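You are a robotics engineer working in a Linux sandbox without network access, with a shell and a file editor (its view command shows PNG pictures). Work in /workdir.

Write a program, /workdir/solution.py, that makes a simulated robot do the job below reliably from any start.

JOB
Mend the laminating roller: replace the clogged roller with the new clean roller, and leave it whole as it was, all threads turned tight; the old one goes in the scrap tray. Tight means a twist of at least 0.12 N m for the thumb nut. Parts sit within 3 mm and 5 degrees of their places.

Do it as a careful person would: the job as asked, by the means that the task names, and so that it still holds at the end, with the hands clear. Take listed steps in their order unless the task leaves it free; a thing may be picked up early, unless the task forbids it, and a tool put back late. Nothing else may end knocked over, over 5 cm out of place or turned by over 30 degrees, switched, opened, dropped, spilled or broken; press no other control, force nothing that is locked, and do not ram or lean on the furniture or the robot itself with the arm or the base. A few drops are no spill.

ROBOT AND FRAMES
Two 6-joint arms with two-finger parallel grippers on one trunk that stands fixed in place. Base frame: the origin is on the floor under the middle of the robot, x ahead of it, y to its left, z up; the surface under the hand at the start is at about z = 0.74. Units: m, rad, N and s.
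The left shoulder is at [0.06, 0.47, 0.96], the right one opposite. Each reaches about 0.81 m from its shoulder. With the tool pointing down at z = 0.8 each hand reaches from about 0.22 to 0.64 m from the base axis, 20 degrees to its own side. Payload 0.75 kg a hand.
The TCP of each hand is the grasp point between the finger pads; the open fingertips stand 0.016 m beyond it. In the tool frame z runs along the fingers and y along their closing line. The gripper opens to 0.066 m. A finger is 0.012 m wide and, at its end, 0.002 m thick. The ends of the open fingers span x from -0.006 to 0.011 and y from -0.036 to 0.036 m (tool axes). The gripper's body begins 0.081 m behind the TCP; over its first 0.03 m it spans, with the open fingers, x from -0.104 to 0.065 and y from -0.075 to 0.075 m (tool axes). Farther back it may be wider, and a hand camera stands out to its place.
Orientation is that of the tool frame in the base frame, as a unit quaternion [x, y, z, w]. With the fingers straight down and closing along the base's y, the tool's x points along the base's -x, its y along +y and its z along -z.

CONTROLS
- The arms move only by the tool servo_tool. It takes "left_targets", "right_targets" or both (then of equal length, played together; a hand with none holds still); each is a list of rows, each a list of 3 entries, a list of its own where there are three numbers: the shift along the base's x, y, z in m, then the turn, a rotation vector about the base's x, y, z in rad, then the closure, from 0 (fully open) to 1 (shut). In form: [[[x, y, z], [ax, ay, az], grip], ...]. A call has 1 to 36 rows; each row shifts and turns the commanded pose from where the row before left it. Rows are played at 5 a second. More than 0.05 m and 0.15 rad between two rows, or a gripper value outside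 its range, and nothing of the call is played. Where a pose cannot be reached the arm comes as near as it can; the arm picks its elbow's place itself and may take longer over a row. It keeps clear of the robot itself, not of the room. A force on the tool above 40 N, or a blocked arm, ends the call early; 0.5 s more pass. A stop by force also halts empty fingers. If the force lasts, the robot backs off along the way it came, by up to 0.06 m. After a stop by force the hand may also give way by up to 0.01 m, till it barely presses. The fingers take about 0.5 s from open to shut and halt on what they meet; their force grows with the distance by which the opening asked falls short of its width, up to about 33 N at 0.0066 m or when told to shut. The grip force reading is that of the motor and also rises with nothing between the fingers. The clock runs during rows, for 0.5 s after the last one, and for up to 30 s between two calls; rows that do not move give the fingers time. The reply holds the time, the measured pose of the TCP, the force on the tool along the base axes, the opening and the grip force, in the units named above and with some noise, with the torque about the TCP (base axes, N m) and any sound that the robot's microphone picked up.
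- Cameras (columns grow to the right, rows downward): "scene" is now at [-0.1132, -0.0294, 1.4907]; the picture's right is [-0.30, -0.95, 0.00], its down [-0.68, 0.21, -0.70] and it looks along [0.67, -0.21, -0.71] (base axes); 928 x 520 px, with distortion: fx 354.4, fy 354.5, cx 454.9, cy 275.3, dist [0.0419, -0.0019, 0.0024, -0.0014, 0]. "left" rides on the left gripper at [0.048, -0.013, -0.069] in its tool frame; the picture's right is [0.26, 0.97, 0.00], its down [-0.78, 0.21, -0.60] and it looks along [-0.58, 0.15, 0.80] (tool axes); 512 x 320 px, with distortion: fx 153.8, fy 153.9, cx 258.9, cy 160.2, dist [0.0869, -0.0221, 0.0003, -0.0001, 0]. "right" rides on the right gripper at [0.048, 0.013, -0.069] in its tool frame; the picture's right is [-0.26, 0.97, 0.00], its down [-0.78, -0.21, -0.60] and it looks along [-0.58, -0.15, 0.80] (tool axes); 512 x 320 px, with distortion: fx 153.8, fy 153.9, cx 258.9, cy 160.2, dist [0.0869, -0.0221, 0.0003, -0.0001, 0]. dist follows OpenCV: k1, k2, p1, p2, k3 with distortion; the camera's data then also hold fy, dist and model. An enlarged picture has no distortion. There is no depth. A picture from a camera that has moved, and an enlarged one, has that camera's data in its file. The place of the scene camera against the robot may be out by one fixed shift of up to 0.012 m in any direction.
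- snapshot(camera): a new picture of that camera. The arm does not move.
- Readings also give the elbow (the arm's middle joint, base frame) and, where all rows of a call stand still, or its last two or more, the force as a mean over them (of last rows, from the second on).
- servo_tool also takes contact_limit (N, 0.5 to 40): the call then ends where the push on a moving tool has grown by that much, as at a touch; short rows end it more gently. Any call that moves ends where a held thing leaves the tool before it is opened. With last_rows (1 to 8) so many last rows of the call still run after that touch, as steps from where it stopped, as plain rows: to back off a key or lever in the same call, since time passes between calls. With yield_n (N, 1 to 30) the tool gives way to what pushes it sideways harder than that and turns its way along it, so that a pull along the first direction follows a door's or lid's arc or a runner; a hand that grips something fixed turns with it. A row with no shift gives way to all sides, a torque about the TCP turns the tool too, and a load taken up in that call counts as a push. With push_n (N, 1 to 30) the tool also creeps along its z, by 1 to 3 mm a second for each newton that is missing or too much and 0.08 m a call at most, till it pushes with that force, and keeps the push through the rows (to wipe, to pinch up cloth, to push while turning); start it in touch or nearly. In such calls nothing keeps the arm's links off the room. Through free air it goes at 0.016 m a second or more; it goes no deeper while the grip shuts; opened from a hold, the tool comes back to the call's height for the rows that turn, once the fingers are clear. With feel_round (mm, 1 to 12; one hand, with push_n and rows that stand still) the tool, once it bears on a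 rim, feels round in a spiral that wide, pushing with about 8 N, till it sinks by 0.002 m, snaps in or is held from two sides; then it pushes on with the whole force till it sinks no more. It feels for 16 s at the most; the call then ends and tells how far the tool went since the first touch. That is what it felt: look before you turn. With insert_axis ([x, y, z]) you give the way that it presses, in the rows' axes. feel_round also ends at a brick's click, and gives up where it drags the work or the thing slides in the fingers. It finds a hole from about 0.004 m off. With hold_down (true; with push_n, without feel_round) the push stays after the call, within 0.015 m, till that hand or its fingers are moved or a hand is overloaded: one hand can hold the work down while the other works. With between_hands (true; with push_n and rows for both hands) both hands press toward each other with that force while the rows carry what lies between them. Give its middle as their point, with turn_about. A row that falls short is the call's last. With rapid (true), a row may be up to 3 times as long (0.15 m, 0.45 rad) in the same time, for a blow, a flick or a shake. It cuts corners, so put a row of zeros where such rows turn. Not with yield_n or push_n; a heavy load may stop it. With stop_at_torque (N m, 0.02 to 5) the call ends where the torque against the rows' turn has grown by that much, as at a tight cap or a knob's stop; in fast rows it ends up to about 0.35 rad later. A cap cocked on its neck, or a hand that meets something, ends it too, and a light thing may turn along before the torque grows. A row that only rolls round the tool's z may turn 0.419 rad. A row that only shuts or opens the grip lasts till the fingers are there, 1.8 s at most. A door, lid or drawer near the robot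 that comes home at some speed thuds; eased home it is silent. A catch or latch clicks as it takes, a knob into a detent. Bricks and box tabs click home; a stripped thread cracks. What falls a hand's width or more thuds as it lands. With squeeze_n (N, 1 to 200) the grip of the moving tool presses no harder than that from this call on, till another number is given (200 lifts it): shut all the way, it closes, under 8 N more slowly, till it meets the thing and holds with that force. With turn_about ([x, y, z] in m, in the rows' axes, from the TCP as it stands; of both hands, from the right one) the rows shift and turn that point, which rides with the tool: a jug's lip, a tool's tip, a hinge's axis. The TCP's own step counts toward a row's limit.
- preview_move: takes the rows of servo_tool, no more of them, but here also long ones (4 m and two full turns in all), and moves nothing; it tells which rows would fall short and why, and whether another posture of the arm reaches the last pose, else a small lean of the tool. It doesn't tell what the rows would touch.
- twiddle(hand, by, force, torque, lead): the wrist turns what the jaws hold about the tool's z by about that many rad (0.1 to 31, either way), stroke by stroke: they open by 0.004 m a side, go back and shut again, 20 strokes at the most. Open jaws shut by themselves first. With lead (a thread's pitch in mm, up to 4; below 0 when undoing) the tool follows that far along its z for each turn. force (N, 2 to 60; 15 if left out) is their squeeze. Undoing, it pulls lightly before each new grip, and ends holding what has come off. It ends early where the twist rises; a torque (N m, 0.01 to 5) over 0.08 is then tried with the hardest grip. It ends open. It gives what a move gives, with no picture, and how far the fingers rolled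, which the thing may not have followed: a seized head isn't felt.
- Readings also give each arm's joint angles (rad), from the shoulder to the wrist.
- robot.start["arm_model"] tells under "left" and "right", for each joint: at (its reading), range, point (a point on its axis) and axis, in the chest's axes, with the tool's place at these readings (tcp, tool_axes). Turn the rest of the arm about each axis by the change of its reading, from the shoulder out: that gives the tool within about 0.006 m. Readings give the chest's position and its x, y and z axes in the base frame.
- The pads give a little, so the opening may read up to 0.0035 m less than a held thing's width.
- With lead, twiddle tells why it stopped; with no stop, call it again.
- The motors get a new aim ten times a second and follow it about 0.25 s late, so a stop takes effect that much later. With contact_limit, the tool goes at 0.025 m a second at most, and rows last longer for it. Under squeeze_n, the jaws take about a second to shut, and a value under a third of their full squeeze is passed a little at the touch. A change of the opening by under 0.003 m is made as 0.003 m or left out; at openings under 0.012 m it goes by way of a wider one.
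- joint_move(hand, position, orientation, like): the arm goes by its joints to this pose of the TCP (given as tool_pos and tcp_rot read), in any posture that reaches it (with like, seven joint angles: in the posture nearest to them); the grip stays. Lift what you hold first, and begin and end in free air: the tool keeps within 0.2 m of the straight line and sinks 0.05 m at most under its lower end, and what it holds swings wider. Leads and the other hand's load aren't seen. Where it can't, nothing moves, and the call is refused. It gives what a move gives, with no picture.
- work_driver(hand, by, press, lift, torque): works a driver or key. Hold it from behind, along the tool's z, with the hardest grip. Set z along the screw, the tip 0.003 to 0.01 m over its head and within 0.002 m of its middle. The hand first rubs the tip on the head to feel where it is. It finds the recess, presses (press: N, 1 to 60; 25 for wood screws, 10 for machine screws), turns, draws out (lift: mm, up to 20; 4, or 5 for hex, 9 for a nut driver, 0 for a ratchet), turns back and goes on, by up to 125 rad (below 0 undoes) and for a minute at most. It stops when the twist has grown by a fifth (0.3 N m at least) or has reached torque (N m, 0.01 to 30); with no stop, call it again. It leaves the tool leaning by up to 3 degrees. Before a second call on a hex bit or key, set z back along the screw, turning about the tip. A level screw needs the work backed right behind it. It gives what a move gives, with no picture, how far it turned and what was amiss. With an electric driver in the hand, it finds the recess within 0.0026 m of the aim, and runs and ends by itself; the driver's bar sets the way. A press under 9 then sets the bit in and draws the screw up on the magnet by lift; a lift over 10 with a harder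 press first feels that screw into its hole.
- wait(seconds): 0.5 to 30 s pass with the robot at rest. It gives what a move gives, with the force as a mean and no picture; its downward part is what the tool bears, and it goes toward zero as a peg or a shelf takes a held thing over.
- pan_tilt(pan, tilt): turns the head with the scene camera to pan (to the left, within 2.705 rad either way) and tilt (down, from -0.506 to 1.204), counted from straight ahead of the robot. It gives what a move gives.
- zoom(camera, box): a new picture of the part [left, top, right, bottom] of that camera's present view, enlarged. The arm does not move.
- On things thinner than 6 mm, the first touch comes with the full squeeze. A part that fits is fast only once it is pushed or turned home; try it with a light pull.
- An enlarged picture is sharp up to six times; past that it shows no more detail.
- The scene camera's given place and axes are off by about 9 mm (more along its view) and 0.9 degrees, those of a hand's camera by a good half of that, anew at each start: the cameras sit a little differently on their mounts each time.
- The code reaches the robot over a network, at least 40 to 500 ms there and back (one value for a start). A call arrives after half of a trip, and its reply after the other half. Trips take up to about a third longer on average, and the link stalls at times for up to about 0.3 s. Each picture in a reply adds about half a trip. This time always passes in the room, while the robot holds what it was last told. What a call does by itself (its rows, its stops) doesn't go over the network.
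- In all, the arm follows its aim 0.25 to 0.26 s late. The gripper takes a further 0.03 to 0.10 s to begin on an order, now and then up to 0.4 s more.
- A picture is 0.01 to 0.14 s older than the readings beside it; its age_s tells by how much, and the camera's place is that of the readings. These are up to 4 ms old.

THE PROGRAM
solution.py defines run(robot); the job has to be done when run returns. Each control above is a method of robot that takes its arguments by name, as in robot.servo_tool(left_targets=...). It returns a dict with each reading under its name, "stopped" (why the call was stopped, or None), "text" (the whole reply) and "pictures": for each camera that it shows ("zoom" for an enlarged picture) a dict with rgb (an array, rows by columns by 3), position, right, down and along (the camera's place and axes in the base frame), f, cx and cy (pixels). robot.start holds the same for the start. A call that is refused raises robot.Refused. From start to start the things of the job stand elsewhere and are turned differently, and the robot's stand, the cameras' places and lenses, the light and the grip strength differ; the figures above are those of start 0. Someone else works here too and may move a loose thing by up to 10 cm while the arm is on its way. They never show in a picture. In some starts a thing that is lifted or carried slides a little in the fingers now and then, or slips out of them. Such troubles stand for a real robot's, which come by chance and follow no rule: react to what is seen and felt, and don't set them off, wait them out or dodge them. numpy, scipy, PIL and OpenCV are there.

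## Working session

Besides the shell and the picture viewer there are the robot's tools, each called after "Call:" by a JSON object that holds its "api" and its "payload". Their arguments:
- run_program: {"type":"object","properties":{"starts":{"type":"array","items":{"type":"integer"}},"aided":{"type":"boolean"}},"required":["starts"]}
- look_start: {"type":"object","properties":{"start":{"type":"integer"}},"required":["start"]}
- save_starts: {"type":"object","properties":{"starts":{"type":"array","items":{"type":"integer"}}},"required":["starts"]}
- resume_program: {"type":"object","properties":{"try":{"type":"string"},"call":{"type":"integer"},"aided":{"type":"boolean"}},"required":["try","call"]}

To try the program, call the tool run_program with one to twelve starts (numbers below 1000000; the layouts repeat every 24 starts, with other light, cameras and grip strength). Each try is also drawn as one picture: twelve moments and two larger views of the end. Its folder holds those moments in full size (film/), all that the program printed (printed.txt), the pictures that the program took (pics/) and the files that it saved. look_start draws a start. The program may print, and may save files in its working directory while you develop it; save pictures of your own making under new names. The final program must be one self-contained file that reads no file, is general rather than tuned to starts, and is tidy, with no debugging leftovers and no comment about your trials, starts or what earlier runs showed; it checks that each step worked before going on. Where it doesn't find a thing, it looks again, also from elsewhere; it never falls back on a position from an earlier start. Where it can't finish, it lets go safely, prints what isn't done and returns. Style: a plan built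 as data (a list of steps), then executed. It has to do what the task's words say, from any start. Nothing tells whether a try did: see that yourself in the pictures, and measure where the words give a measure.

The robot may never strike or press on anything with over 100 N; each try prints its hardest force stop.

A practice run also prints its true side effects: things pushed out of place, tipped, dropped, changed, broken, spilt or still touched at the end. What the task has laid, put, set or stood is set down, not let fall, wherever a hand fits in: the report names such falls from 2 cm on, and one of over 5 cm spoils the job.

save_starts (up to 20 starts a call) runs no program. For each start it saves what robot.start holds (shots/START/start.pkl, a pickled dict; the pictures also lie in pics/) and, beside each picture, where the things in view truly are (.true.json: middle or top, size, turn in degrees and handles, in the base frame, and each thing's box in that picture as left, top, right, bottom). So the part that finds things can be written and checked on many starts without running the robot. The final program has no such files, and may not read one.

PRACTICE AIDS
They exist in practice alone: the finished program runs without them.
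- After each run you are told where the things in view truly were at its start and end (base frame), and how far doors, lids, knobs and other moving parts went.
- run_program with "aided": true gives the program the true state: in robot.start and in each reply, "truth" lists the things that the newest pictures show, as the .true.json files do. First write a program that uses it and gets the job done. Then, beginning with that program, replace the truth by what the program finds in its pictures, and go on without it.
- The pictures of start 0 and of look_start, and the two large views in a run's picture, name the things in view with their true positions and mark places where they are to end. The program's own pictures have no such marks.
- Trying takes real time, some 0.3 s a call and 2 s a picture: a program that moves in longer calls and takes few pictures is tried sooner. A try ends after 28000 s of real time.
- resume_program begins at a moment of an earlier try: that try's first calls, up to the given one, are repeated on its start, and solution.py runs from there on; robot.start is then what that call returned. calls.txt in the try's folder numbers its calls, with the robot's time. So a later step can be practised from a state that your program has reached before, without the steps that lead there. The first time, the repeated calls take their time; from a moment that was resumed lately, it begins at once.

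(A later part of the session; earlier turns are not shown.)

```bash
cd /workdir && cat src/p7_job.py
```

```text
# -------------------------------------------------------------------- the job

STROKE = 2.6            # the wrist turns the nut from this angle on one side to the same on the other
PITCH = 0.001
TIGHT = 0.2             # twist beyond that of the freely running nut, in N m
TRIES = 5


def side_of(arm):
    return 1 if arm.hand == "left" else -1


class Job:
    def __init__(self, robot):
        self.link = Link(robot)
        self.arms = [Arm(self.link, hand) for hand in SHOULDER]
        self.room = Room()
        self.camera = None                  # the scene camera's whole view
        self.camera_shift = np.zeros(3)     # from its given to its true place
        self.nut_arm = self.thread = self.nut_lean = None
        self.roller_arm = self.roller_hold = self.roller_side = self.roller_lean = self.axle_tip = None

    # -- looking

    def face(self, pan):
        self.link("pan_tilt", pan=pan, tilt=0.88)
        picture = self.link("snapshot", camera="scene")["pictures"]["scene"]
        self.camera = self.scene_view(picture, bench_colour(picture["rgb"]))

    def scene_view(self, picture, bench):
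        axes = np.array([picture["right"], picture["down"], picture["along"]])
        view = View(picture, picture["position"] + self.camera_shift, axes, bench)
        for arm in self.arms:
            pos, rot = arm.pose()
            joints = [pos - 0.11 * rot[:, 2], pos - 0.21 * rot[:, 2], np.array(arm.reading("elbow")), SHOULDER[arm.hand]]
            solids = [cylinder(Part(a, unit(a - b)), norm(a - b), 0.045) for a, b in zip(joints, joints[1:])]
            solids += [pos + points @ rot.T for points in (FINGER_POINTS, BODY_POINTS)]
            if arm.load:
                solids.append(cylinder(moved(arm.hold, pos, rot), KINDS[arm.load].length))
            for solid in solids:
                view.hide(solid, 0.016 * view.scale(pos))
        return view

    def picture(self, aside=0.0):
        """An enlarged view of the bench round the work, or as far as this to its left."""
        focus = np.array([0.45, 0, 0]) if self.room.axle is None else self.room.axle
        corners = focus + aside * Y + np.array([[x, y, z] for x, z in ((-0.21, TABLE), (0.24, 0.83)) for y in (-0.33, 0.33)])
        size = np.array(self.camera.hidden.shape[::-1])
        return self.scene_view(self.link.zoom("scene", self.camera.project(corners), size, 6), self.camera.bench)

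    def look(self, aside=0.0):
        carrier = self.carrier()
        return self.room.update(self.picture(aside), carrier and carrier.load)

    def look_from_above(self, arm, place):
        """Look at the bench round a place through a hand's camera."""
        rot = tool(arm.bearing(place), 0.0)
        self.travel(self.use(arm), at_height(place - 0.2 * heading(arm.bearing(place)), 1.02), rot)
        self.calibrate(arm)
        pos, rot = arm.pose()
        view = arm.eye.without_fingers(arm.eye.view(rot.T @ (at_height(place, TABLE) - pos), 0.13))
        view.place, view.axes = pos - arm.offset + rot @ view.place, view.axes @ rot.T
        return self.room.update(view)

    def find(self, name):
        """Make sure that a loose part's place is known, looking from elsewhere where it is not in view."""
        if name in self.look() or name in self.room.parts:
            return
        for arm in self.arms:
            self.park(arm)
        if any(name in self.look(aside) for aside in (0, -0.3)):
            return
        for arm, step in product(self.arms, ([0.08, 0, 0], [-0.08, 0.12, 0], [0.08, 0.15, 0])):
            if name in self.look_from_above(arm, self.room.axle + np.array(step) * [1, side_of(arm), 0]):
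                return
        raise Trouble(f"the {name} is nowhere to be seen")

    def calibrate(self, arm):
        """Set the hand's camera by its fingers, with another background behind them until they show plainly."""
        start, rot = arm.pose()
        for step in range(5):
            if arm.eye.trust > 0.82:
                break
            if step:
                arm.move(start + step * (0.025 * Z - 0.02 * heading(arm.bearing(start))), rot)
            arm.eye.calibrate()
        if norm(arm.pose()[0] - start) > 0.01:
            arm.move(start, rot)
        if not arm.eye.trust:
            raise Trouble(f"the {arm.hand} camera does not show the fingers plainly")

    def sight(self, arm, looks, guess, doubt, plumb=False, **options):
        """Measure a part with the hand's camera; with plumb it is known to stand upright."""
        pos, rot = arm.pose()
        seen = arm.eye.measure(looks, moved(guess, -rot.T @ pos, rot.T), doubt, **options)
        if seen and plumb:
            arm.plumb(seen.axis)
        return seen and moved(seen, *arm.pose())

    def sight_roller(self, arm, name, guess, doubt):
        if is_standing(guess):
            seen = self.sight(arm, LOOKS[name], guess, doubt, plumb=True)
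            return seen and Part(seen.top, Z)
        return self.sight(arm, LOOKS[name], guess, doubt, swings=np.outer(span(8 * doubt, 0.1), arm.pose()[1][2]))

    def sight_nut(self, arm, guess, doubt):
        """Measure the nut on the bench; while its place is in much doubt, so is the way in which it rests."""
        if doubt > 0.01:
            pos, rot = arm.pose()
            seen = arm.eye.nut_at_rest(rot.T @ (below_top(guess, NUT_HEAD / 2) - pos), rot[2], doubt)
            return seen and moved(seen, pos, rot)
        seen = self.sight(arm, LOOKS[NUT] if is_standing(guess) else WHOLE_NUT, guess, doubt)
        return seen and moved(guess, below_top(seen, NUT_HEAD / 2) - below_top(guess, NUT_HEAD / 2))

    def regard(self, arm, fine=False):
        """Measure how the carried part lies in the fingers."""
        looks = LOOKS[arm.load]
        if arm.load == NUT and unit(arm.eye.place - arm.hold.top) @ arm.hold.axis < 0.4:
            return      # its face is turned away from the camera
        hold = (arm.eye.measure(looks, arm.hold, 0.005, fine=fine and arm.load != NUT)
                or arm.eye.measure(looks, arm.hold, 0.015, swings=grid([0], span(0.75, 0.15), [0])))
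        if hold is None and fine:
            raise Trouble(f"the {arm.load} does not show in the fingers")
        arm.hold = hold or arm.hold

    # -- moving about

    def carrier(self):
        return next((arm for arm in self.arms if arm.load), None)

    def use(self, arm):
        for other in self.arms:
            if other is not arm:
                self.park(other)
        return arm

    def park(self, arm):
        if not arm.parked:
            self.travel(arm, arm.rest, tool(0))
            arm.park()

    def travel(self, arm, pos, rot):
        """Go up, over and down to a pose, as high as the things on the way demand."""
        here, axes = arm.pose()
        if norm(level(pos - here)) > 0.04 or norm(turn_vector(rot @ axes.T)) > 0.4:
            space = Space(self.room)
            for height in (TRANSIT, 0.97, 1.02, 1.08):
                ends = [(at_height(p, max(p[2], height)), r) for p, r in ((here, axes), (pos, rot))]
                way = arm.line(*(arm.as_read(*end) for end in ends))
                if min(space.clearance(p - arm.offset, arm.upright(p) @ r) for p, r in way) > 0.025:
                    break
            if ends[0][0][2] > here[2] + 0.005:
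                arm.move(*ends[0])
            arm.move(*ends[1])
        arm.move(pos, rot)

    def lower(self, arm, pos, rot):
        """Lower the carried part until something bears it; give how far above pos that was."""
        for height in np.arange(0.006, -0.022, -0.003):
            arm.move(pos + height * Z, rot, learn=False)
            above = arm.pose()[0][2] - pos[2]
            if above - height > 0.005:
                arm.move(pos + (above - 0.002) * Z, rot, learn=False)
                return above
        raise Trouble(f"nothing bears the {arm.load}")

    def let_go(self, arm):
        arm.jaws(OPEN)
        pos, rot = arm.pose()
        arm.move(pos + way_out(rot), rot)

    # -- picking up and setting down

    def grip(self, arm, name, hold, stance):
        """Close the fingers on a part, steering by the hand's camera.

        Give the part as it was last seen, or None where it rests otherwise than the stance has it.
        """
        self.use(arm).jaws(OPEN)
        part, side = moved(stance.part, arm.offset), stance.rot[:, 1]
        pos, rot = pose_for(hold, part, side)
        self.travel(arm, pos + way_out(rot), rot)
        self.calibrate(arm)
        for doubt, back in ((0.025, 0.45), (0.008, 0.1), (0.004, 0)):
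            part = self.sight_nut(arm, part, doubt) if name == NUT else self.sight_roller(arm, name, part, doubt)
            if part is None:
                if name not in self.room.mounted:
                    self.room.forget(name)
                raise Trouble(f"the {name} is not where it was")
            if name == NUT and part.axis @ stance.part.axis < 0.96:
                self.room.parts[NUT] = resting_nut(below_top(stance.part, NUT_HEIGHT / 2), part.axis)
                return None
            pos, rot = pose_for(hold, part, side)
            if back:
                arm.move(pos + back * way_out(rot), rot)
        arm.settle(pos, rot, 0.0015)
        arm.jaws(SHUT)
        if not arm.gripping():
            raise Trouble(f"the fingers missed the {name}")
        arm.offset[2] = part.top[2] - stance.part.top[2]
        arm.load, arm.hold = name, hold
        self.room.forget(name)
        return part

    def place(self, arm, goals):
        """Set the carried part down on the best of goals(), which are looked at again from close by."""
        name, waiting = arm.load, None
        for _ in range(4):
            stance = Space(self.room).stance(arm.hand, arm.hold, goals())
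            if stance is None:
                raise Trouble(f"the {arm.hand} hand cannot set the {name} down there")
            pos, rot = stance.pos + arm.offset, stance.rot
            there = waiting is not None and norm(pos + way_out(rot) - waiting) < 0.035
            waiting = pos + way_out(rot)
            self.travel(arm, waiting, rot)
            if there:
                break
            self.look()
            self.regard(arm)
        arm.move(pos + 0.012 * Z, rot)
        if self.lower(arm, pos, rot) > 0.011:
            self.room.shunned.append(stance.part.top)
            raise Trouble(f"the {name} met something on its way down")
        self.let_go(arm)
        self.room.parts[name] = stance.part

    def spots(self, arm, fit=lambda spot: True):
        """A few free and fit places for the arm's load: standing if it can be, or else lying or as it is held."""
        name, length = arm.load, KINDS[arm.load].length
        space, free = Space(self.room, without=[name]), free_spots(self.room, name, side_of(arm))
        rests = [free, [moved(spot, 0.008 * Z) for spot in free[:20]],
                 [lying(spot.top, yaw, length) for spot in free[:20] for yaw in np.arange(12) * np.pi / 6]]
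        if name == NUT:
            rests.append([resting_nut(spot.top, -Z) for spot in free])
        for wanted, places in product((fit, lambda spot: True), rests):
            found = list(islice((spot for spot in places if space.stance(arm.hand, arm.hold, [spot]) and wanted(spot)), 5))
            if found:
                return found
        return []

    def fetch(self, name, merit):
        """Get a loose part into a grip that merit(arm, hold) rates, by way of the bench if need be."""
        for _ in range(8):
            if not self.carrier():
                self.find(name)
                self.pick(name, merit)
            arm = self.carrier()
            if arm and merit(arm, arm.hold) is not None:
                return arm
            if arm:
                self.set_down_for_better_grip(arm, merit)
        raise Trouble(f"there is no good grip on the {name}")

    def set_down_for_better_grip(self, arm, merit):
        name, space = arm.load, Space(self.room)
        good = [(other, hold) for other, hold in product(self.arms, holds_for(name, Part(Z, Z)))
                if merit(other, hold) is not None]

        def helps(spot):
            grips = good if is_standing(spot) else [(other, hold) for other, hold in product(
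                self.arms, holds_for(name, spot)) if slant(hold) < slant(arm.hold) - 0.25]
            return any(space.stance(other.hand, hold, [spot]) for other, hold in grips)

        self.place(arm, lambda: self.spots(arm, helps))

    def pick(self, name, merit):
        """Take a loose part up in a grip that has merit, or else in the one that leads to such a grip soonest."""
        part, space = self.room.parts[name], Space(self.room, without=[name])
        choices = []
        for arm, hold in product(self.arms, holds_for(name, part)):
            stance = space.stance(arm.hand, hold, ends_of(name, part))
            if stance is None:
                continue
            worth = merit(arm, hold)
            if worth is None:
                halfway = space.stance(arm.hand, hold, free_spots(self.room, name, side_of(arm))[::8])
                worth = halfway.score - 10 if halfway else -20 - 3 * slant(hold)
            choices.append((stance.score + worth, arm, hold, stance))
        if not choices:
            raise Trouble(f"no hand can get at the {name}")
        _, arm, hold, stance = max(choices, key=lambda choice: choice[0])
        if self.grip(arm, name, hold, stance):
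            pos, rot = arm.pose()
            arm.move(pos + 0.05 * Z, rot)
            self.regard(arm)

    # -- work at the axle

    def feel_down(self, arm, pos, depth):
        """Sink in short steps until something stops it, or to this depth under pos; give the place of the touch."""
        lag, step = 0.0, 0.002
        now = touch = arm.pose()[0]
        while now[2] > pos[2] - depth and lag < 0.0055:
            arm.nudge(0.5 * level(pos - now) - step * Z)
            before, now = now, arm.pose()[0]
            lag = max(lag + step - (before[2] - now[2]), 0)
            if before[2] > pos[2] - 0.002:
                touch = now
        return touch

    def feed(self, arm, tip, side, depth, is_on):
        """Put the carried part's bore over the axle's tip, trying round about it until is_on()."""
        above = Part(tip + KINDS[arm.load].length * Z, Z)
        spots = grid(span(0.007, 0.0005), span(0.007, 0.0005), [0])
        chance = 1 / (1 + (spots ** 2).sum(1) / 0.0025 ** 2) ** 3
        catches = norm(spots[:, None] - spots[None], axis=2) < 0.0013
        pos, rot = pose_for(arm.hold, above, side)
        self.travel(arm, pos + 0.02 * Z, rot)
        self.regard(arm, fine=True)
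        first = arm.hold
        for _ in range(20):
            centre, rot = pose_for(arm.hold, above, side)
            pos = centre + spots[np.argmax(catches @ chance)]
            arm.move(pos + 0.005 * Z, rot, step=0.006)
            arm.settle(pos + 0.005 * Z, rot, 0.0008)
            touch = self.feel_down(arm, pos, depth)
            if is_on():
                return
            chance *= 1 - 0.8 * np.exp(-(norm(level(centre + spots - touch), axis=1) / 0.0015) ** 4)
            arm.move(at_height(pos, max(centre[2], touch[2]) + 0.008), rot, step=0.006)
            self.regard(arm, fine=True)
            if not alike(arm.hold, first, 0.25):
                raise Trouble(f"the {arm.load} has turned in the fingers")
        raise Trouble(f"the {arm.load} does not go on the axle")

    def roller_is_on(self):
        """Whether the carried roller's foot has sunk past the axle's tip."""
        arm, tip = self.roller_arm, self.axle_tip

        def foot():
            return below_top(moved(arm.hold, *arm.pose()), ROLLER_LENGTH)

        if foot()[2] > tip[2] - 0.005:
            return False
        self.regard(arm, fine=True)
        return foot()[2] < tip[2] - 0.0045 and norm(level(foot() - tip)) < 0.009

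    def nut_is_fast(self):
        """Pull lightly at the gripped nut.  True if its thread holds it; else it has been lifted clear."""
        arm = self.nut_arm
        start = arm.pose()[0][2]
        for pulls, rise in ((1, 0.005), (2, 0.011)):
            arm.push(0.014 * Z)
            if arm.pose()[0][2] < start + rise and arm.reading("ft_force")[2] < -7:
                arm.push((0.0008 - 0.014 * pulls) * Z)
                return True
        return False

    def nut_catches(self):
        """Give the carried nut one stroke and try whether it has caught its thread."""
        arm = self.nut_arm
        arm.roll(2 * STROKE, advance=PITCH)
        arm.push(0.004 * Z)
        if self.nut_is_fast():
            return True
        arm.roll(-2 * STROKE)
        return False

    def nut_pose(self, nut, end):
        """The tool pose that grips the nut at one end of the wrist's stroke."""
        side = (tool(self.nut_arm.bearing(self.room.axle)) @ turn_z(end * STROKE))[:, 1]
        return pose_for(TURNING_HOLD, Part(nut.top, Z), side)

    def reach_nut(self):
        """Bring the open fingers round the nut on the axle."""
        arm = self.use(self.nut_arm)
        arm.lean = self.nut_lean
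        arm.jaws(OPEN)
        pos, rot = self.nut_pose(self.thread, -1)
        if norm(arm.pose()[0] - pos) > 0.015:
            self.travel(arm, pos + 0.03 * Z, rot)
        nut = self.sight(arm, LOOKS[NUT], moved(self.thread, 0.003 * Z), 0.008)
        if nut is None:
            self.room.forget(NUT)
            raise Trouble("the nut does not show on the axle")
        arm.move(*self.nut_pose(nut, -1))
        return nut

    def regrip_nut(self, nut, end):
        """Swing the open fingers to one end of the stroke and shut them on the nut; give the nut as seen."""
        arm = self.nut_arm
        arm.jaws(AJAR)
        arm.roll(inverse(arm.hand, *arm.as_read(*self.nut_pose(nut, end)))[5] - arm.joints()[5])
        nut = self.sight(arm, LOOKS[NUT], Part(nut.top, Z), 0.005, lean=0.02) or nut
        arm.settle(*self.nut_pose(nut, end))
        arm.jaws(SHUT)
        if not arm.gripping():
            raise Trouble("the fingers missed the nut")
        return nut

    def unscrew(self, nut):
        """Undo the nut stroke by stroke, until a light pull lifts it off."""
        arm = self.nut_arm
        for _ in range(14):
            nut = self.regrip_nut(nut, 1)
            arm.roll(-2 * STROKE)
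            pos, rot = arm.pose()
            if not self.nut_is_fast():
                arm.load, arm.hold = NUT, TURNING_HOLD
                self.room.forget(NUT)
                arm.move(pos + 0.04 * Z, rot)
                self.regard(arm)
                return
        raise Trouble("the nut does not come off")

    def drive_nut(self, gap, running):
        """One stroke of screwing on, slower as the twist rises.  True once the nut is tight."""
        arm, turned, pressed = self.nut_arm, 0.0, 0.0
        quick = 1.3 if gap > 0.0025 else 0.26
        step = quick if gap > 0.0025 else 0.07
        while turned + step < 2 * STROKE + 0.01:
            arm.roll(step, advance=step * PITCH / (2 * np.pi))
            turned += step
            twist = arm.reading("moment")[2]
            extra = twist - np.median(running)
            pressed = pressed + step if extra > 0.14 and step < quick else 0.0
            if extra > TIGHT or pressed > 0.5:
                return True
            if extra < 0.06:
                running.append(twist)
            step = min(2 * step, quick) if extra < 0.06 else 0.05
        return False

    # -- the steps of the plan

    def survey(self):
        for arm in self.arms:
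            arm.park()
            arm.closure = OPEN
            arm.play([arm.aim] * 2, squeeze_n=200)
            arm.parked = True
        for pan in (0.0, -0.4, 0.4):
            try:
                self.face(pan)
                self.look()
            except Trouble:
                continue
            if self.room.tray:
                return
        raise Trouble("the laminating roller and the scrap tray are not both in view")

    def sight_seated_nut(self, arm, guess, doubt):
        """Measure the nut, and learn how the hand leans from the upright roller under it."""
        nut = self.sight(arm, LOOKS[NUT], guess, doubt)
        if nut is None:
            raise Trouble("the hand's camera does not show the nut")
        whole = self.sight(arm, NUT_ON_ROLLER, nut, 0.002, swings=grid(span(0.06, 0.03), span(0.06, 0.03), [0]))
        if whole and norm(whole.top - nut.top) < 0.003:
            pos, rot = arm.pose()
            arm.plumb(rot.T @ whole.axis)
            nut = moved(moved(whole, -rot.T @ pos, rot.T), *arm.pose())
        return Part(nut.top, Z)

    def measure_thread(self):
        arm = self.nut_arm = min(self.arms, key=lambda arm: norm(SHOULDER[arm.hand] - self.room.axle))
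        nut = self.room.seat(NUT)
        pos, rot = self.nut_pose(nut, 0)
        self.travel(arm, pos + 0.05 * Z, rot)
        self.calibrate(arm)
        for doubt, above in ((0.04, 0.03), (0.008, 0.006), (0.004, 0)):
            nut = self.sight_seated_nut(arm, nut, doubt)
            if above:
                pos, rot = self.nut_pose(nut, -1)
                arm.move(pos + above * Z, rot)
        self.thread, self.nut_lean = nut, arm.lean
        arm.offset = (nut.top[2] - NUT_TOP) * Z
        error = level(nut.top - self.room.axle)
        self.camera_shift += error
        self.camera.place = self.camera.place + error
        self.room.shift(error)

    def take_nut_off(self):
        if NUT in self.room.mounted:
            self.unscrew(self.reach_nut())
        if self.nut_arm.load:
            self.look()
            self.place(self.nut_arm, lambda: self.spots(self.nut_arm))

    def tray_merit(self, arm, hold):
        stance = Space(self.room, without=[OLD]).stance(arm.hand, hold, self.tray_goals(hold))
        return stance and stance.score

    def tray_goals(self, hold):
        return tray_spots(self.room, upright=0 < -hold.axis[0] < 0.8)

    def pull_old_roller_off(self):
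        """Pull the roller off with a grip that also suits the clean one, noting where it leaves the axle."""
        if OLD not in self.room.mounted:
            return
        self.look()
        choices = []
        for arm, hold in product(self.arms, STANDING_HOLDS):
            stance = Space(self.room, at_axle=True).stance(arm.hand, hold, [self.room.seat(OLD)], lift=0.1)
            if stance:
                clean = self.room.parts.get(NEW)
                pick = clean and is_standing(clean) and Space(self.room, [NEW]).stance(arm.hand, hold, [clean])
                later = [-3 if merit is None else merit for merit in (pick.score if pick else None, self.tray_merit(arm, hold))]
                choices.append((stance.score + 0.5 * sum(later) - abs(hold.axis[0] + 0.53), arm, hold, stance))
        if not choices:
            raise Trouble("no hand can get at the clogged roller")
        _, arm, hold, stance = max(choices, key=lambda choice: choice[0])
        seated = self.grip(arm, OLD, hold, stance)
        arm.offset = seated.top - stance.part.top
        self.regard(arm, fine=True)
        if norm(np.cross(arm.hold.top - hold.top + 0.03 * (hold.axis - arm.hold.axis), hold.axis)) > 0.0035:
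            arm.eye.trust = min(arm.eye.trust, 0.75)
            self.leave_on_axle(arm, "the clogged roller is not in the middle of the fingers")
        arm.plumb(arm.hold.axis)
        pos, rot = arm.pose()
        tip_height = moved(arm.hold, pos, rot).top[2] + AXLE_TIP - SEAT - ROLLER_LENGTH
        self.roller_arm, self.roller_hold, self.roller_side, self.roller_lean = arm, hold, rot[:, 1], arm.lean
        self.axle_tip = at_height(seated.top, tip_height)
        for rise in (0.025, 0.05, 0.072, 0.09, 0.11):
            arm.move(pos + rise * Z, rot, step=0.006, learn=False)
            if arm.pose()[0][2] < pos[2] + rise - 0.014:
                arm.move(pos + 0.004 * Z, rot, step=0.006, learn=False)
                self.leave_on_axle(arm, "the clogged roller sticks on the axle")
            if rise == 0.072:
                self.regard(arm, fine=True)
                self.axle_tip = at_height(below_top(moved(arm.hold, *arm.pose()), ROLLER_LENGTH), tip_height)

    def leave_on_axle(self, arm, reason):
        self.room.mount(arm.load)
        arm.jaws(OPEN)
        raise Trouble(reason)

    def old_roller_in_tray(self):
        part = self.room.parts.get(OLD)
        return part is not None and self.room.in_tray(below_top(part, ROLLER_LENGTH / 2))

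    def scrap_old_roller(self):
        if not self.carrier():
            self.find(OLD)
        if not self.old_roller_in_tray():
            arm = self.fetch(OLD, self.tray_merit)
            self.place(arm, lambda: self.tray_goals(arm.hold))
            self.look()
        if not self.old_roller_in_tray():
            raise Trouble("the clogged roller is not in the tray")

    def put_clean_roller_on(self):
        arm = self.roller_arm
        seat = Part(self.axle_tip + (SEAT + ROLLER_LENGTH - AXLE_TIP) * Z, Z)
        if NEW not in self.room.mounted:
            self.fetch(NEW, lambda other, hold: 0 if other is arm and alike(hold, self.roller_hold, 0.13) else None)
            arm.lean = self.roller_lean
            self.feed(arm, self.axle_tip, self.roller_side, 0.006, self.roller_is_on)
            foot = below_top(moved(arm.hold, *arm.pose()), ROLLER_LENGTH)
            pos, rot = pose_for(arm.hold, Part(at_height(foot, seat.top[2]), Z), self.roller_side)
            for height in np.linspace(arm.pose()[0][2] - pos[2], 0.009, 5)[1:]:
                arm.move(pos + height * Z, rot, step=0.005, learn=False)
                if arm.pose()[0][2] > pos[2] + height + 0.012:
                    raise Trouble("the clean roller sticks on the axle")
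            self.lower(arm, pos, rot)
            self.room.mount(NEW)
            self.let_go(arm)
        self.use(arm).lean = self.roller_lean
        pos, rot = pose_for(self.roller_hold, seat, self.roller_side)
        self.travel(arm, pos + way_out(rot), rot)
        seen = self.sight(arm, LOOKS[NEW], seat, 0.01)
        if seen is None or norm(seen.top - seat.top) > 0.01:
            self.room.forget(NEW)
            raise Trouble("the clean roller does not show on its seat")

    def screw_nut_on(self):
        arm = self.nut_arm
        if NUT in self.room.mounted:
            nut = self.reach_nut()
        else:
            self.fetch(NUT, lambda other, hold: 0 if other is arm and alike(hold, TURNING_HOLD, 0.2) else None)
            arm.lean = self.nut_lean
            tip = self.thread.top + (AXLE_TIP - NUT_TOP) * Z
            self.feed(arm, tip, self.nut_pose(self.thread, -1)[1][:, 1], 0.011, self.nut_catches)
            nut = moved(arm.hold, *arm.pose())
            self.room.mount(NUT)
        running, was_tight = [0.07], False
        for stroke in range(18):
            nut = self.regrip_nut(nut, -1)
            gap = nut.top[2] - self.thread.top[2]
            tight = self.drive_nut(0 if was_tight else gap, running)
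            if tight and was_tight and gap < 0.0035:
                self.let_go(arm)
                return
            if (tight and was_tight) or (stroke > 7 and gap > 0.0035):
                break
            was_tight = tight
        self.unscrew(nut)
        raise Trouble("the nut did not run down its thread")

    def clear_and_check(self):
        for arm in self.arms:
            self.park(arm)
        self.look()
        if not self.old_roller_in_tray():
            self.scrap_old_roller()
            for arm in self.arms:
                self.park(arm)

    # -- when a step fails

    def recover(self):
        """Let go of what is not being carried, withdraw, and see whether a part that was lost is on the axle."""
        for arm in self.arms:
            if arm.load and arm.gripping():
                pos, rot = arm.pose()
                arm.move(at_height(pos, max(pos[2], TRANSIT)), rot, step=0.008)
                self.regard(arm)
            elif not arm.parked and self.room.axle is not None:
                self.let_go(arm)
                self.park(arm)
        lost = set(KINDS) - set(self.room.parts)
        if lost and self.room.axle is not None and not self.carrier():
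            self.room.view = self.picture()
            for name in filter(self.room.on_axle, lost):
                self.room.mount(name)

    def give_up(self):
        arm = self.carrier()
        if arm:
            self.place(arm, lambda: self.spots(arm))
        self.recover()


PLAN = [
    ("look over the bench", Job.survey),
    ("measure the nut on the axle", Job.measure_thread),
    ("unscrew the thumb nut and lay it aside", Job.take_nut_off),
    ("pull the clogged roller off the axle", Job.pull_old_roller_off),
    ("set the clogged roller down in the scrap tray", Job.scrap_old_roller),
    ("slide the clean roller on the axle", Job.put_clean_roller_on),
    ("screw the thumb nut on and tighten it", Job.screw_nut_on),
    ("clear the hands and check the work", Job.clear_and_check),
]


def attempt(action, job):
    """Carry out an action; True if it worked."""
    try:
        action(job)
        return True
    except Exception as trouble:
        print(f"Trouble: {trouble}.")
        return False


def carry_out(action, job):
    for _ in range(TRIES):
        if attempt(action, job):
            return True
        attempt(Job.recover, job) or attempt(Job.recover, job)
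    return False


def run(robot):
    job = Job(robot)
    for index, (_, action) in enumerate(PLAN):
        if not carry_out(action, job):
            carry_out(Job.give_up, job)
            print("Not done: " + "; ".join(title for title, _ in PLAN[index:]) + ".")
            return
    print("Done: the clean roller is on, its nut is tight and the clogged roller is in the scrap tray.")
```

```bash
cd /workdir && cat src/p1_geometry.py src/p2_view.py src/p3_eye.py
```

```text
"""Replace the clogged roller of a laminating roller that is held in a vice.

The scene camera maps the bench, the hand cameras measure each part before and
after it is gripped, and a small planner picks grips that keep the hand clear
of everything else.  The job itself is the list PLAN at the end of the file.
"""
from collections import namedtuple
from itertools import islice, product

import cv2
import numpy as np
from numpy.linalg import norm
from scipy.ndimage import map_coordinates
from scipy.spatial.transform import Rotation

# ------------------------------------------------------------------ the parts

TABLE = 0.74            # height of the bench top
RADIUS = 0.0123         # of rollers and nut
ROLLER_LENGTH = 0.075
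NUT_HEIGHT = 0.014
NUT_HEAD = 0.008        # the knurled part; a narrower boss is under it
SEAT = 0.770            # height of the washer that a roller rests on
AXLE_TIP = 0.857
NUT_TOP = SEAT + ROLLER_LENGTH + 0.001 + NUT_HEIGHT
TRAY = np.array([0.130, 0.100, 0.032])
TRAY_FLOOR = TABLE + 0.004

X, Y, Z = np.eye(3)
Part = namedtuple("Part", "top axis")   # middle of the upper face, and the way it faces
Kind = namedtuple("Kind", "colour length")
NUT, OLD, NEW = "thumb nut", "clogged roller", "clean roller"
KINDS = {NUT: Kind("brass", NUT_HEIGHT), OLD: Kind("resin", ROLLER_LENGTH), NEW: Kind("steel", ROLLER_LENGTH)}


class Trouble(Exception):
    """A step did not work; it may be tried again."""


# ------------------------------------------------------------------- geometry

def unit(v):
    return np.asarray(v, float) / norm(v)


def turn(vector):
    return Rotation.from_rotvec(np.array(vector, float)).as_matrix()


def turn_vector(matrix):
    return Rotation.from_matrix(matrix).as_rotvec()


def turn_y(angle):
    c, s = np.cos(angle), np.sin(angle)
    return np.array([[c, 0, s], [0, 1, 0], [-s, 0, c]])


def turn_z(angle):
    c, s = np.cos(angle), np.sin(angle)
    return np.array([[c, -s, 0], [s, c, 0], [0, 0, 1]])


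def turn_between(a, b):
    """The smallest rotation that takes direction a to direction b."""
    w = np.cross(a, b)
    return turn(w / max(norm(w), 1e-12) * np.arctan2(norm(w), a @ b))


def across(a):
    """Two unit vectors square to a and to each other."""
    u = unit(np.cross(a, X if abs(a[0]) < 0.8 else Y))
    return u, np.cross(a, u)


def level(v):
    return np.asarray(v) * [1, 1, 0]


def at_height(p, z):
    return np.array([p[0], p[1], z])


def heading(angle):
    return np.array([np.cos(angle), np.sin(angle), 0])


def grid(*axes):
    return np.stack(np.meshgrid(*axes, indexing="ij"), -1).reshape(-1, len(axes))


def span(reach, step):
    return np.arange(-round(reach / step), round(reach / step) + 1) * step


def moved(part, shift, rot=np.eye(3)):
    return Part(shift + rot @ part.top, rot @ part.axis)


def below_top(part, depth):
    return part.top - depth * part.axis


def tool(yaw, tilt=0.0):
    """Tool axes with the fingers down, swung forward by tilt toward the heading yaw."""
    return turn_z(yaw) @ turn_y(-tilt) @ np.diag([-1.0, 1.0, -1.0])


# ----------------------------------------------------------------- kinematics

SHOULDER = {"left": np.array([0.06, 0.47, 0.96]), "right": np.array([0.06, -0.47, 0.96])}
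UPPER_ARM, ARM_BEND, FOREARM, HAND_LENGTH = 0.30594, 0.1974, 0.3, 0.1997
WRIST_REACH = 0.598


def forward(hand, q):
    upper = turn_z(q[0]) @ turn_y(q[1] + ARM_BEND)
    fore = turn_z(q[0]) @ turn_y(q[1] + q[2])
    rot = fore @ turn_z(q[3]) @ turn_y(q[4]) @ turn_z(q[5])
    return SHOULDER[hand] + UPPER_ARM * upper[:, 2] + FOREARM * fore[:, 2] + HAND_LENGTH * rot[:, 2], rot


def wrist(hand, pos, rot):
    """The wrist's place as seen from the shoulder."""
    return pos - HAND_LENGTH * rot[:, 2] - SHOULDER[hand]


def inverse(hand, pos, rot):
    w = wrist(hand, pos, rot)
    cos = np.clip((w @ w - UPPER_ARM ** 2 - FOREARM ** 2) / (2 * UPPER_ARM * FOREARM), -1, 0.9995)
    bend = np.arccos(cos)
    waist = np.arctan2(w[1], w[0])
    lift = np.arctan2(norm(w[:2]), w[2]) - np.arctan2(FOREARM * np.sin(bend), UPPER_ARM + FOREARM * cos)
    m = (turn_z(waist) @ turn_y(lift + bend)).T @ rot
    return np.array([waist, lift - ARM_BEND, bend + ARM_BEND, np.arctan2(m[1, 2], m[0, 2]),
                     np.arccos(np.clip(m[2, 2], -1, 1)), np.arctan2(m[2, 1], -m[2, 0])])


def jacobian(hand, q):
    pos, rot = forward(hand, q)
    moved = [forward(hand, q + step) for step in 1e-6 * np.eye(6)]
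    return np.array([np.r_[p - pos, turn_vector(r @ rot.T)] for p, r in moved]).T / 1e-6


def within_reach(hand, pos, rot):
    """The same tool axes, leaned away from the shoulder as far as the arm's length demands."""
    out = pos - SHOULDER[hand]
    cos = (out @ out + HAND_LENGTH ** 2 - WRIST_REACH ** 2) / (2 * norm(out) * HAND_LENGTH)
    excess = np.arccos(rot[:, 2] @ unit(out)) - np.arccos(np.clip(cos, -1, 1))
    return turn(unit(np.cross(rot[:, 2], out)) * excess) @ rot if excess > 0 else rot


# ------------------------------------------------------------------- pictures

# Mean and spread of log(R/G), log(G/B) and log brightness, each less the bench's.
COLOURS = {
    "bench": ((0.00, 0.00, -0.10), (0.055, 0.030, 0.25)),
    "brass": ((0.43, 0.74, -0.15), (0.090, 0.220, 0.40)),
    "resin": ((0.40, 0.20, -0.05), (0.085, 0.120, 0.33)),
    "steel": ((0.13, -0.14, 0.00), (0.045, 0.040, 0.28)),
    "paper": ((0.15, -0.15, 0.60), (0.030, 0.030, 0.10)),
    "tray": ((0.20, -0.17, -0.58), (0.045, 0.050, 0.16)),
    "red": ((0.88, 0.03, -0.10), (0.170, 0.100, 0.35)),
    "blue": ((-0.10, -0.42, -0.40), (0.070, 0.090, 0.35)),
}


def log_colour(rgb, blur):
    r, g, b = cv2.split(np.log(cv2.GaussianBlur(rgb.astype(np.float32), (0, 0), blur) + 8))
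    return cv2.merge([r - g, g - b, (r + g + b) / 3])


def bench_colour(rgb):
    """The colour of the green bench in this camera, which sets its white balance."""
    pixels = log_colour(rgb, 1.5).reshape(-1, 3)
    green = pixels[(pixels[:, 1] - pixels[:, 0] > 0.16) & (pixels[:, 0] < 0.02) & (pixels[:, 1] > 0.04)]
    if len(green) < 0.03 * len(pixels):
        raise Trouble("the bench is not in view")
    return np.median(green, 0)


def cylinder(part, length, radius=RADIUS):
    """Corners of a cylinder that hangs from the part's top."""
    u, v = across(part.axis)
    angles = np.linspace(0, 2 * np.pi, 20, endpoint=False)[:, None]
    ring = part.top + radius * (np.cos(angles) * u + np.sin(angles) * v)
    return np.vstack([ring, ring - length * part.axis])


def block(middle, yaw, size):
    """Corners of a box that stands on the bench."""
    corners = grid([-0.5, 0.5], [-0.5, 0.5], [0, 1]) * size
    return at_height(middle, TABLE) + corners @ turn_z(yaw).T


class View:
    """An undistorted picture with the place and axes of its camera."""

    def __init__(self, picture, place, axes, bench=None):
        self.rgb, self.f = picture["rgb"], picture["f"]
        self.centre = np.array([picture["cx"], picture["cy"]])
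        self.place, self.axes, self.bench = place, axes, bench
        self.hidden = np.zeros(self.rgb.shape[:2], np.uint8)
        self.classes = None
        self.soften(1.0)

    def soften(self, blur, vivid=0):
        """Prepare the image for finding edges; vivid stresses colour over shading."""
        image = cv2.GaussianBlur(np.sqrt(self.rgb.astype(np.float32) / 255 + 0.01), (0, 0), blur)
        self.image = (image + vivid * (image - image.mean(2, keepdims=True))) * blur

    def project(self, points):
        d = (np.asarray(points) - self.place) @ self.axes.T
        return self.centre + self.f * d[..., :2] / np.maximum(d[..., 2:], 0.005)

    def ray(self, pixel):
        return unit(np.r_[(pixel - self.centre) / self.f, 1] @ self.axes)

    def on_level(self, pixel, z):
        ray = self.ray(pixel)
        return self.place + ray * (z - self.place[2]) / ray[2]

    def scale(self, point):
        """Pixels to the metre at this point."""
        return self.f / ((point - self.place) @ self.axes[2])

    def shows(self, pixels):
        size = np.array(self.rgb.shape[1::-1])
        inside = np.all((pixels > 3) & (pixels < size - 4), -1)
        return inside & (self.sample(self.hidden, pixels) == 0)

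    def hide(self, points, margin=0):
        hull = cv2.convexHull(np.clip(self.project(points), -2e4, 2e4).astype(np.int32))
        cv2.fillConvexPoly(self.hidden, hull, 1)
        cv2.polylines(self.hidden, [hull], True, 1, max(1, int(2 * margin)))

    @staticmethod
    def sample(image, pixels):
        flat = pixels.reshape(len(pixels), -1, 2).astype(np.float32)
        values = cv2.remap(image, flat, None, cv2.INTER_LINEAR, borderMode=cv2.BORDER_REPLICATE)
        return values.reshape(pixels.shape[:-1] + image.shape[2:])

    def evidence(self, *colours, unsure=()):
        """Per pixel: 1 where it has one of these colours, -1 where another, 0 where hidden or unsure."""
        if self.classes is None:
            colour = log_colour(self.rgb, 1.5) - self.bench
            weights = {name: np.exp(-0.5 * (((colour - np.float32(mean)) / np.float32(spread)) ** 2).sum(2))
                       for name, (mean, spread) in COLOURS.items()}
            weights["other"] = np.full(self.hidden.shape, 1e-3, np.float32)
            total = sum(weights.values())
            self.classes = {name: weight / total for name, weight in weights.items()}
        share = sum(self.classes[name] for name in 2 * colours + unsure)
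        return ((share - 1) * (self.hidden == 0)).astype(np.float32)

    def match(self, evidence, solid, reach):
        """Slide a convex solid's outline over the evidence; give its best score and shift in pixels."""
        pixels = self.project(solid)
        rim = int(np.clip(0.005 * self.scale(solid.mean(0)), 4, 40))
        corner = np.floor(pixels.min(0)) - rim
        size = np.ceil(pixels.max(0) - corner).astype(int) + rim + 1
        if size.max() > 1500:
            return -1.0, np.zeros(2)
        hull = cv2.convexHull(np.round((pixels - corner) * 16).astype(np.int32))
        inside = cv2.fillConvexPoly(np.zeros(size[::-1], np.float32), hull, 1, shift=4)
        around = cv2.polylines(inside.copy(), [hull], True, 1, 2 * rim, shift=4) - inside
        window = cv2.warpAffine(evidence, np.c_[np.eye(2), reach - corner], tuple(map(int, size + 2 * reach)))
        scores = cv2.matchTemplate(window, 0.65 * inside / inside.sum() - 0.35 * around / around.sum(), cv2.TM_CCORR)
        _, best, _, where = cv2.minMaxLoc(scores)
        return best, np.array(where) - reach

    def edges(self, pixels, normals, reach, keep=3):
        """The strongest edges across an outline: their offsets along the normals, and their strengths."""
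        steps, along = np.arange(-reach - 2, reach + 3.0), np.arange(-3, 4.0)
        tangents = np.c_[-normals[:, 1], normals[:, 0]]
        patch = (pixels[:, None, None] + steps[None, :, None, None] * normals[:, None, None]
                 + along[None, None, :, None] * tangents[:, None, None])
        profile = self.sample(self.image, patch).mean(2)
        slope = norm(profile[:, 2:] - profile[:, :-2], axis=2)
        before, here, after = slope[:, :-2], slope[:, 1:-1], slope[:, 2:]
        peaks = np.where((here >= before) & (here > after), here, 0)
        offsets = steps[2:-2] + np.clip(0.5 * (before - after) / np.minimum(before - 2 * here + after, -1e-9), -1, 1)
        order = np.argsort(-peaks, 1)[:, :keep]
        return np.take_along_axis(offsets, order, 1), np.take_along_axis(peaks, order, 1)

    def normals(self, points, tangents):
        pixels = self.project(points)
        d = self.project(points + 1e-4 * tangents) - pixels
        d /= norm(d, axis=1, keepdims=True) + 1e-12
        return pixels, np.c_[d[:, 1], -d[:, 0]]


# --------------------------------------------------------------- hand cameras

HAND_PICTURE, HAND_FOCAL, HAND_CENTRE = np.array([512, 320]), 153.8, np.array([258.9, 160.2])
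# Corners of a finger's outline in the tool frame, with y counted from its pad.
FINGER = np.array([[13.15, 12.06, -9], [8.8, 0.21, 14.89], [-1.27, -0.13, 13.96], [-9.51, 2.16, -9]]) / 1000

REACHES = (0.0035, 0.002, 0.001, 0.0005)    # how far from an outline its edges are sought, round by round

# A part's looks: its colours, the length that has them, and the lines of its outline.
# A line is its kind, its radius, its depths under the top face and its number of points.
Looks = namedtuple("Looks", "colours length lines")
NUT_LINES = [("top", 0.012, 0, 0, 60), ("hole", 0.0037, 0, 0, 24)]
ROLLER_LINES = [("top", RADIUS, 0, 0, 60), ("side", RADIUS, 0.002, 0.073, 40), ("bottom", RADIUS, 0.075, 0, 60)]
LOOKS = {NUT: Looks(("brass",), NUT_HEAD, NUT_LINES),
         OLD: Looks(("resin",), ROLLER_LENGTH, ROLLER_LINES),
         NEW: Looks(("steel",), ROLLER_LENGTH, ROLLER_LINES)}
NUT_ON_ROLLER = Looks(("brass", "resin"), 0.09,
                      NUT_LINES + [("side", RADIUS, 0.017, 0.088, 30), ("bottom", RADIUS, 0.09, 0, 50)])
WHOLE_NUT = Looks(("brass",), NUT_HEAD, NUT_LINES + [
    ("side", RADIUS, 0.001, 0.007, 8), ("bottom", 0.012, NUT_HEAD, 0, 60), ("side", 0.006, 0.009, 0.013, 6),
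    ("bottom", 0.006, NUT_HEIGHT, 0, 40), ("bore", 0.0037, NUT_HEIGHT, 0, 30)])
# The nut rests upright, on head and boss, on its rim or upside down: its axis' slant, and a bonus for that fit.
# Upside down it shows all the edges of an upright nut, so the fit that explains more edges is favoured.
NUT_RESTS = [(0, 0), (np.pi / 4, 0), (np.pi / 2, 0), (np.pi, 0.1)]


def outline(lines, part, eye):
    """Points and tangents of a turned part's outline, and which of them show from the eye."""
    rise = (eye - part.top) @ part.axis
    toward = eye - part.top - rise * part.axis
    distance, u = norm(toward), unit(toward)
    v = np.cross(part.axis, u)
    points, tangents, visible = [], [], []
    for kind, radius, depth, end, count in lines:
        limb = np.arccos(min(radius / distance, 0.99))
        t = (np.arange(count)[:, None] + 0.5) / count
        if kind == "side":
            for sign in (1, -1):
                rim = radius * (np.cos(limb) * u + sign * np.sin(limb) * v)
                points.append(part.top + rim - (depth + (end - depth) * t) * part.axis)
                tangents.append(np.tile(-sign * part.axis, (count, 1)))
                visible.append(np.full(count, distance > radius))
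            continue
        angle = 2 * np.pi * t - np.pi
        points.append(below_top(part, depth) + radius * (np.cos(angle) * u + np.sin(angle) * v))
        tangents.append(np.cos(angle) * v - np.sin(angle) * u)
        near, above = np.abs(angle[:, 0]) < 0.97 * limb, (rise + depth) / distance
        visible.append({"top": near | (above > 0.1), "bottom": near | (above < -0.1),
                        "hole": np.full(count, above > 0.3), "bore": np.full(count, above < -0.3)}[kind])
    points, tangents, visible = np.vstack(points), np.vstack(tangents), np.concatenate(visible)
    if lines is WHOLE_NUT.lines and rise > -NUT_HEAD:       # the head may hide the boss
        under = np.maximum((part.top - points) @ part.axis - NUT_HEAD, 0)[:, None]
        crossings = points + (eye - points) * under / (under + NUT_HEAD + rise)
        visible &= (under[:, 0] < 1e-6) | (norm(crossings - below_top(part, NUT_HEAD), axis=1) > RADIUS)
    return points, tangents, visible


def robust_fit(misses, weights, x, spread, scale):
    """Minimise misses(x), damping those beyond scale, with x drawn toward zero by its spread."""
    for _ in range(4):
        r = misses(x)
        slope = np.stack([(misses(x + step) - r) / 1e-6 for step in 1e-6 * np.eye(len(x))], 1)
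        w = weights / (1 + (r / scale) ** 2)
        prior = 4 / np.asarray(spread) ** 2
        x = x - np.linalg.solve(slope.T @ (slope * w[:, None]) + np.diag(prior), slope.T @ (r * w) + prior * x)
    return x


def fit_outline(views, lines, guess, reaches, lean):
    """Draw a part's outline onto the edges in the views; give the part and the share of edges that agree."""
    u, v = across(guess.axis)
    middle = 0.5 * max(line[2] for line in lines)

    def part(x):
        axis = unit(guess.axis + x[3] * u + x[4] * v)
        return Part(below_top(guess, middle) + x[:3] + middle * axis, axis)

    def misses(x):
        points = outline(lines, part(x), views[0].place)[0]
        return np.concatenate([((edge - view.project(points)) * normal).sum(1)
                               for view, (edge, normal) in zip(views, found)])

    x = np.zeros(5)
    for reach in reaches:
        points, tangents, visible = outline(lines, part(x), views[0].place)
        found, weights, shown = [], [], []
        for view in views:
            width = max(2, round(reach * view.scale(below_top(guess, middle))))
            view.soften(max(1.0, width / 4), vivid=3)
            pixels, normals = view.normals(points, tangents)
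            offsets, strengths = view.edges(pixels, normals, width)
            pick = np.arange(len(pixels)), np.argmax(np.minimum(strengths, 0.12) / (1 + 2 * (offsets / width) ** 2), 1)
            found.append((pixels + offsets[pick][:, None] * normals, normals))
            shown.append(visible & view.shows(pixels))
            weights.append(shown[-1] * np.clip(strengths[pick] / 0.05, 0, 1) * (strengths[pick] > 0.012))
        weights = np.concatenate(weights)
        x = robust_fit(misses, weights, x, [0.02] * 3 + [lean] * 2, max(width / 4, 0.8))
    agree = (np.abs(misses(x)) < max(1.5, 0.6 * width)) & (weights > 0.4)
    return part(x), agree.sum() / max(np.concatenate(shown).sum(), 20)


def silhouette(looks, part):
    solid = cylinder(part, looks.length)
    return np.vstack([solid, cylinder(part, NUT_HEIGHT, 0.004)]) if looks is WHOLE_NUT else solid


def best_fit(view, looks, guess, doubt, lean, swings):
    """Seek a part by its colour, then by its outline; give the merit of the best fit, and the fit or None."""
    colours, length, lines = looks
    evidence, middle = view.evidence(*colours, unsure=("tray", "other")), below_top(guess, length / 2)
    starts = []
    for nearer, swing in product(span(doubt / 2, max(doubt / 6, 0.002)), swings):
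        centre, axis = middle + nearer * unit(view.place - middle), turn(swing) @ guess.axis
        solid = silhouette(looks, Part(centre + axis * length / 2, axis))
        score, shift = view.match(evidence, solid, int(doubt * view.scale(centre)))
        centre = view.place + view.ray(view.project(centre) + shift) * norm(centre - view.place)
        starts.append((score, Part(centre + axis * length / 2, axis)))
    starts.sort(key=lambda start: -start[0])
    merit, part = 0.72, None
    for count, start in enumerate([guess] + [start for _, start in starts[:30:3]]):
        if count > 3 and merit > 1:
            break
        for reaches in (REACHES, REACHES[2:]):
            fit, agree = fit_outline([view], lines, start, reaches, lean)
            colour = view.match(evidence, silhouette(looks, fit), 1)[0]
            if colour > 0 and agree + 0.4 * colour > merit and norm(fit.top - guess.top) < 2 * doubt + 0.02:
                merit, part = agree + 0.4 * colour, fit
    return merit, part


def finger_outline(side, width):
    corners = (FINGER + [0, width / 2, 0]) * [1, side, 1]
    points, tangents = [], []
    for a, b, count in zip(corners, corners[1:], (20, 12, 20)):
        points.append(a + (b - a) * (np.arange(count)[:, None] + 0.5) / count)
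        tangents.append(np.tile(-side * unit(b - a), (count, 1)))
    return np.vstack(points), np.vstack(tangents)


class Eye:
    """The camera on one hand.  It measures parts in that hand's tool frame."""

    def __init__(self, link, hand):
        self.link, self.hand = link, hand
        s = 1 if hand == "right" else -1
        self.place = np.array([0.0479, s * 0.0127, -0.0696])
        self.axes = Rotation.from_matrix([[-s * 0.2559, 0.9667, 0], [-0.7758, -s * 0.2053, -0.5967],
                                          [-0.5768, -s * 0.1527, 0.8025]]).as_matrix()
        self.bench = None
        self.trust = 0.0        # the share of the fingers' outlines that the mount accounts for

    def width(self):
        return self.link.state[self.hand + "_gripper_width"]

    def view(self, points, margin=0.0, most=6):
        """An enlarged picture that takes in these points with a margin around them."""
        d = (np.atleast_2d(points) - self.place) @ self.axes.T
        depth = np.maximum(d[:, 2:], 0.02)
        flat = np.vstack([(d[:, :2] + step * margin) / depth for step in grid([-1, 1], [-1, 1])])
        r2 = np.minimum((flat ** 2).sum(1, keepdims=True), 3.5)
        pixels = np.clip(HAND_CENTRE + HAND_FOCAL * flat * (1 + 0.0869 * r2 - 0.0221 * r2 ** 2), 0, HAND_PICTURE)
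        return View(self.link.zoom(self.hand, pixels, HAND_PICTURE, most), self.place, self.axes, self.bench)

    def without_fingers(self, view):
        stretched = FINGER[[1, 1, 2, 2]] + 2.4 * (FINGER - FINGER[[1, 1, 2, 2]])
        for side in (-1, 1):
            solid = np.vstack([stretched, stretched + [0, 0.06, 0]]) + [0, self.width() / 2, 0]
            view.hide(solid * [1, side, 1], view.f / 120)
        return view

    def calibrate(self):
        """Find how the camera sits on its mount, from the outlines of the open fingers."""
        if self.bench is None:
            self.bench = bench_colour(self.link("snapshot", camera=self.hand)["pictures"][self.hand]["rgb"])
        width = self.width()
        views = [self.view([0.003, side * width / 2, 0.004], most=4) for side in (-1, 1)]
        outlines = [finger_outline(side, width) for side in (-1, 1)]
        shifts, places = grid(span(70, 2.0), span(70, 2.0)), grid(*[span(0.014, 0.0005)] * 3)
        scores = -20 * (places ** 2).sum(1)
        for view, (points, tangents) in zip(views, outlines):
            pixels, normals = view.normals(points, tangents)
            tried = pixels[None] + shifts[:, None]
            step = view.sample(view.image, tried + 3 * normals) - view.sample(view.image, tried - 3 * normals)
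            table = np.clip(step.mean(2), -0.08, 0.08).mean(1).reshape(71, 71)
            cells = (view.project(points[26] - places) - view.project(points[26]) + 70) / 2
            scores += map_coordinates(table, cells.T, order=1)

        def mount(x):
            for view in views:
                view.place, view.axes = self.place + x[:3], self.axes @ turn(x[3:])

        def misses(x):
            mount(x)
            return np.concatenate([((edge - view.project(points)) * normal).sum(1)
                                   for view, (points, _), (edge, normal) in zip(views, outlines, found)])

        x = np.r_[places[np.argmax(scores)], 0, 0, 0]
        for reach in (7, 4, 3):
            mount(x)
            found, weights = [], []
            for view, line in zip(views, outlines):
                pixels, normals = view.normals(*line)
                offsets, strengths = view.edges(pixels, normals, reach, keep=1)
                found.append((pixels + offsets * normals, normals))
                weights.append((strengths[:, 0] > 0.012) & view.shows(pixels))
            weights = np.concatenate(weights)
            x = robust_fit(misses, weights, x, [1] * 3 + [0.006] * 3, 0.7)
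        agree = np.mean((np.abs(misses(x)) < 1) & weights)
        if agree > max(self.trust, 0.7):
            self.place, self.axes, self.trust = views[0].place, views[0].axes, agree

    def measure(self, looks, guess, doubt, lean=0.1, swings=((0, 0, 0),), fine=False):
        """The part near the guess, or None.  It may be off by doubt, lean by lean and be turned by the swings."""
        view = self.without_fingers(self.view(cylinder(guess, looks.length), doubt + 0.004, most=4))
        _, part = best_fit(view, looks, guess, doubt, lean, swings)
        if part and fine:
            ends = [self.without_fingers(self.view(cylinder(Part(below_top(part, depth), part.axis), 0.012), 0.003))
                    for depth in (0, looks.length - 0.012)]
            part, _ = fit_outline(ends + [view], looks.lines, part, REACHES[2:], lean)
        return part

    def nut_at_rest(self, middle, up, doubt):
        """The nut near this place in whichever way it rests on the bench, or None."""
        view = self.without_fingers(self.view(middle, doubt + 0.016, most=4))
        found = []
        for tilt, bonus in NUT_RESTS:
            axis = np.cos(tilt) * up + np.sin(tilt) * across(up)[0]
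            yaws = np.arange(24) * np.pi / 12 if 0 < tilt < np.pi else [0]
            merit, fit = best_fit(view, WHOLE_NUT, Part(middle + axis * NUT_HEAD / 2, axis), doubt, 0.1, np.outer(yaws, up))
            if fit and abs(np.arccos(fit.axis @ up) - tilt) < 0.25:
                axis = np.cos(tilt) * up + np.sin(tilt) * unit(fit.axis - (fit.axis @ up) * up)
                found.append((merit + bonus, Part(below_top(fit, NUT_HEAD / 2) + axis * NUT_HEAD / 2, axis)))
        return max(found, key=lambda fit: fit[0], default=(0, None))[1]
```

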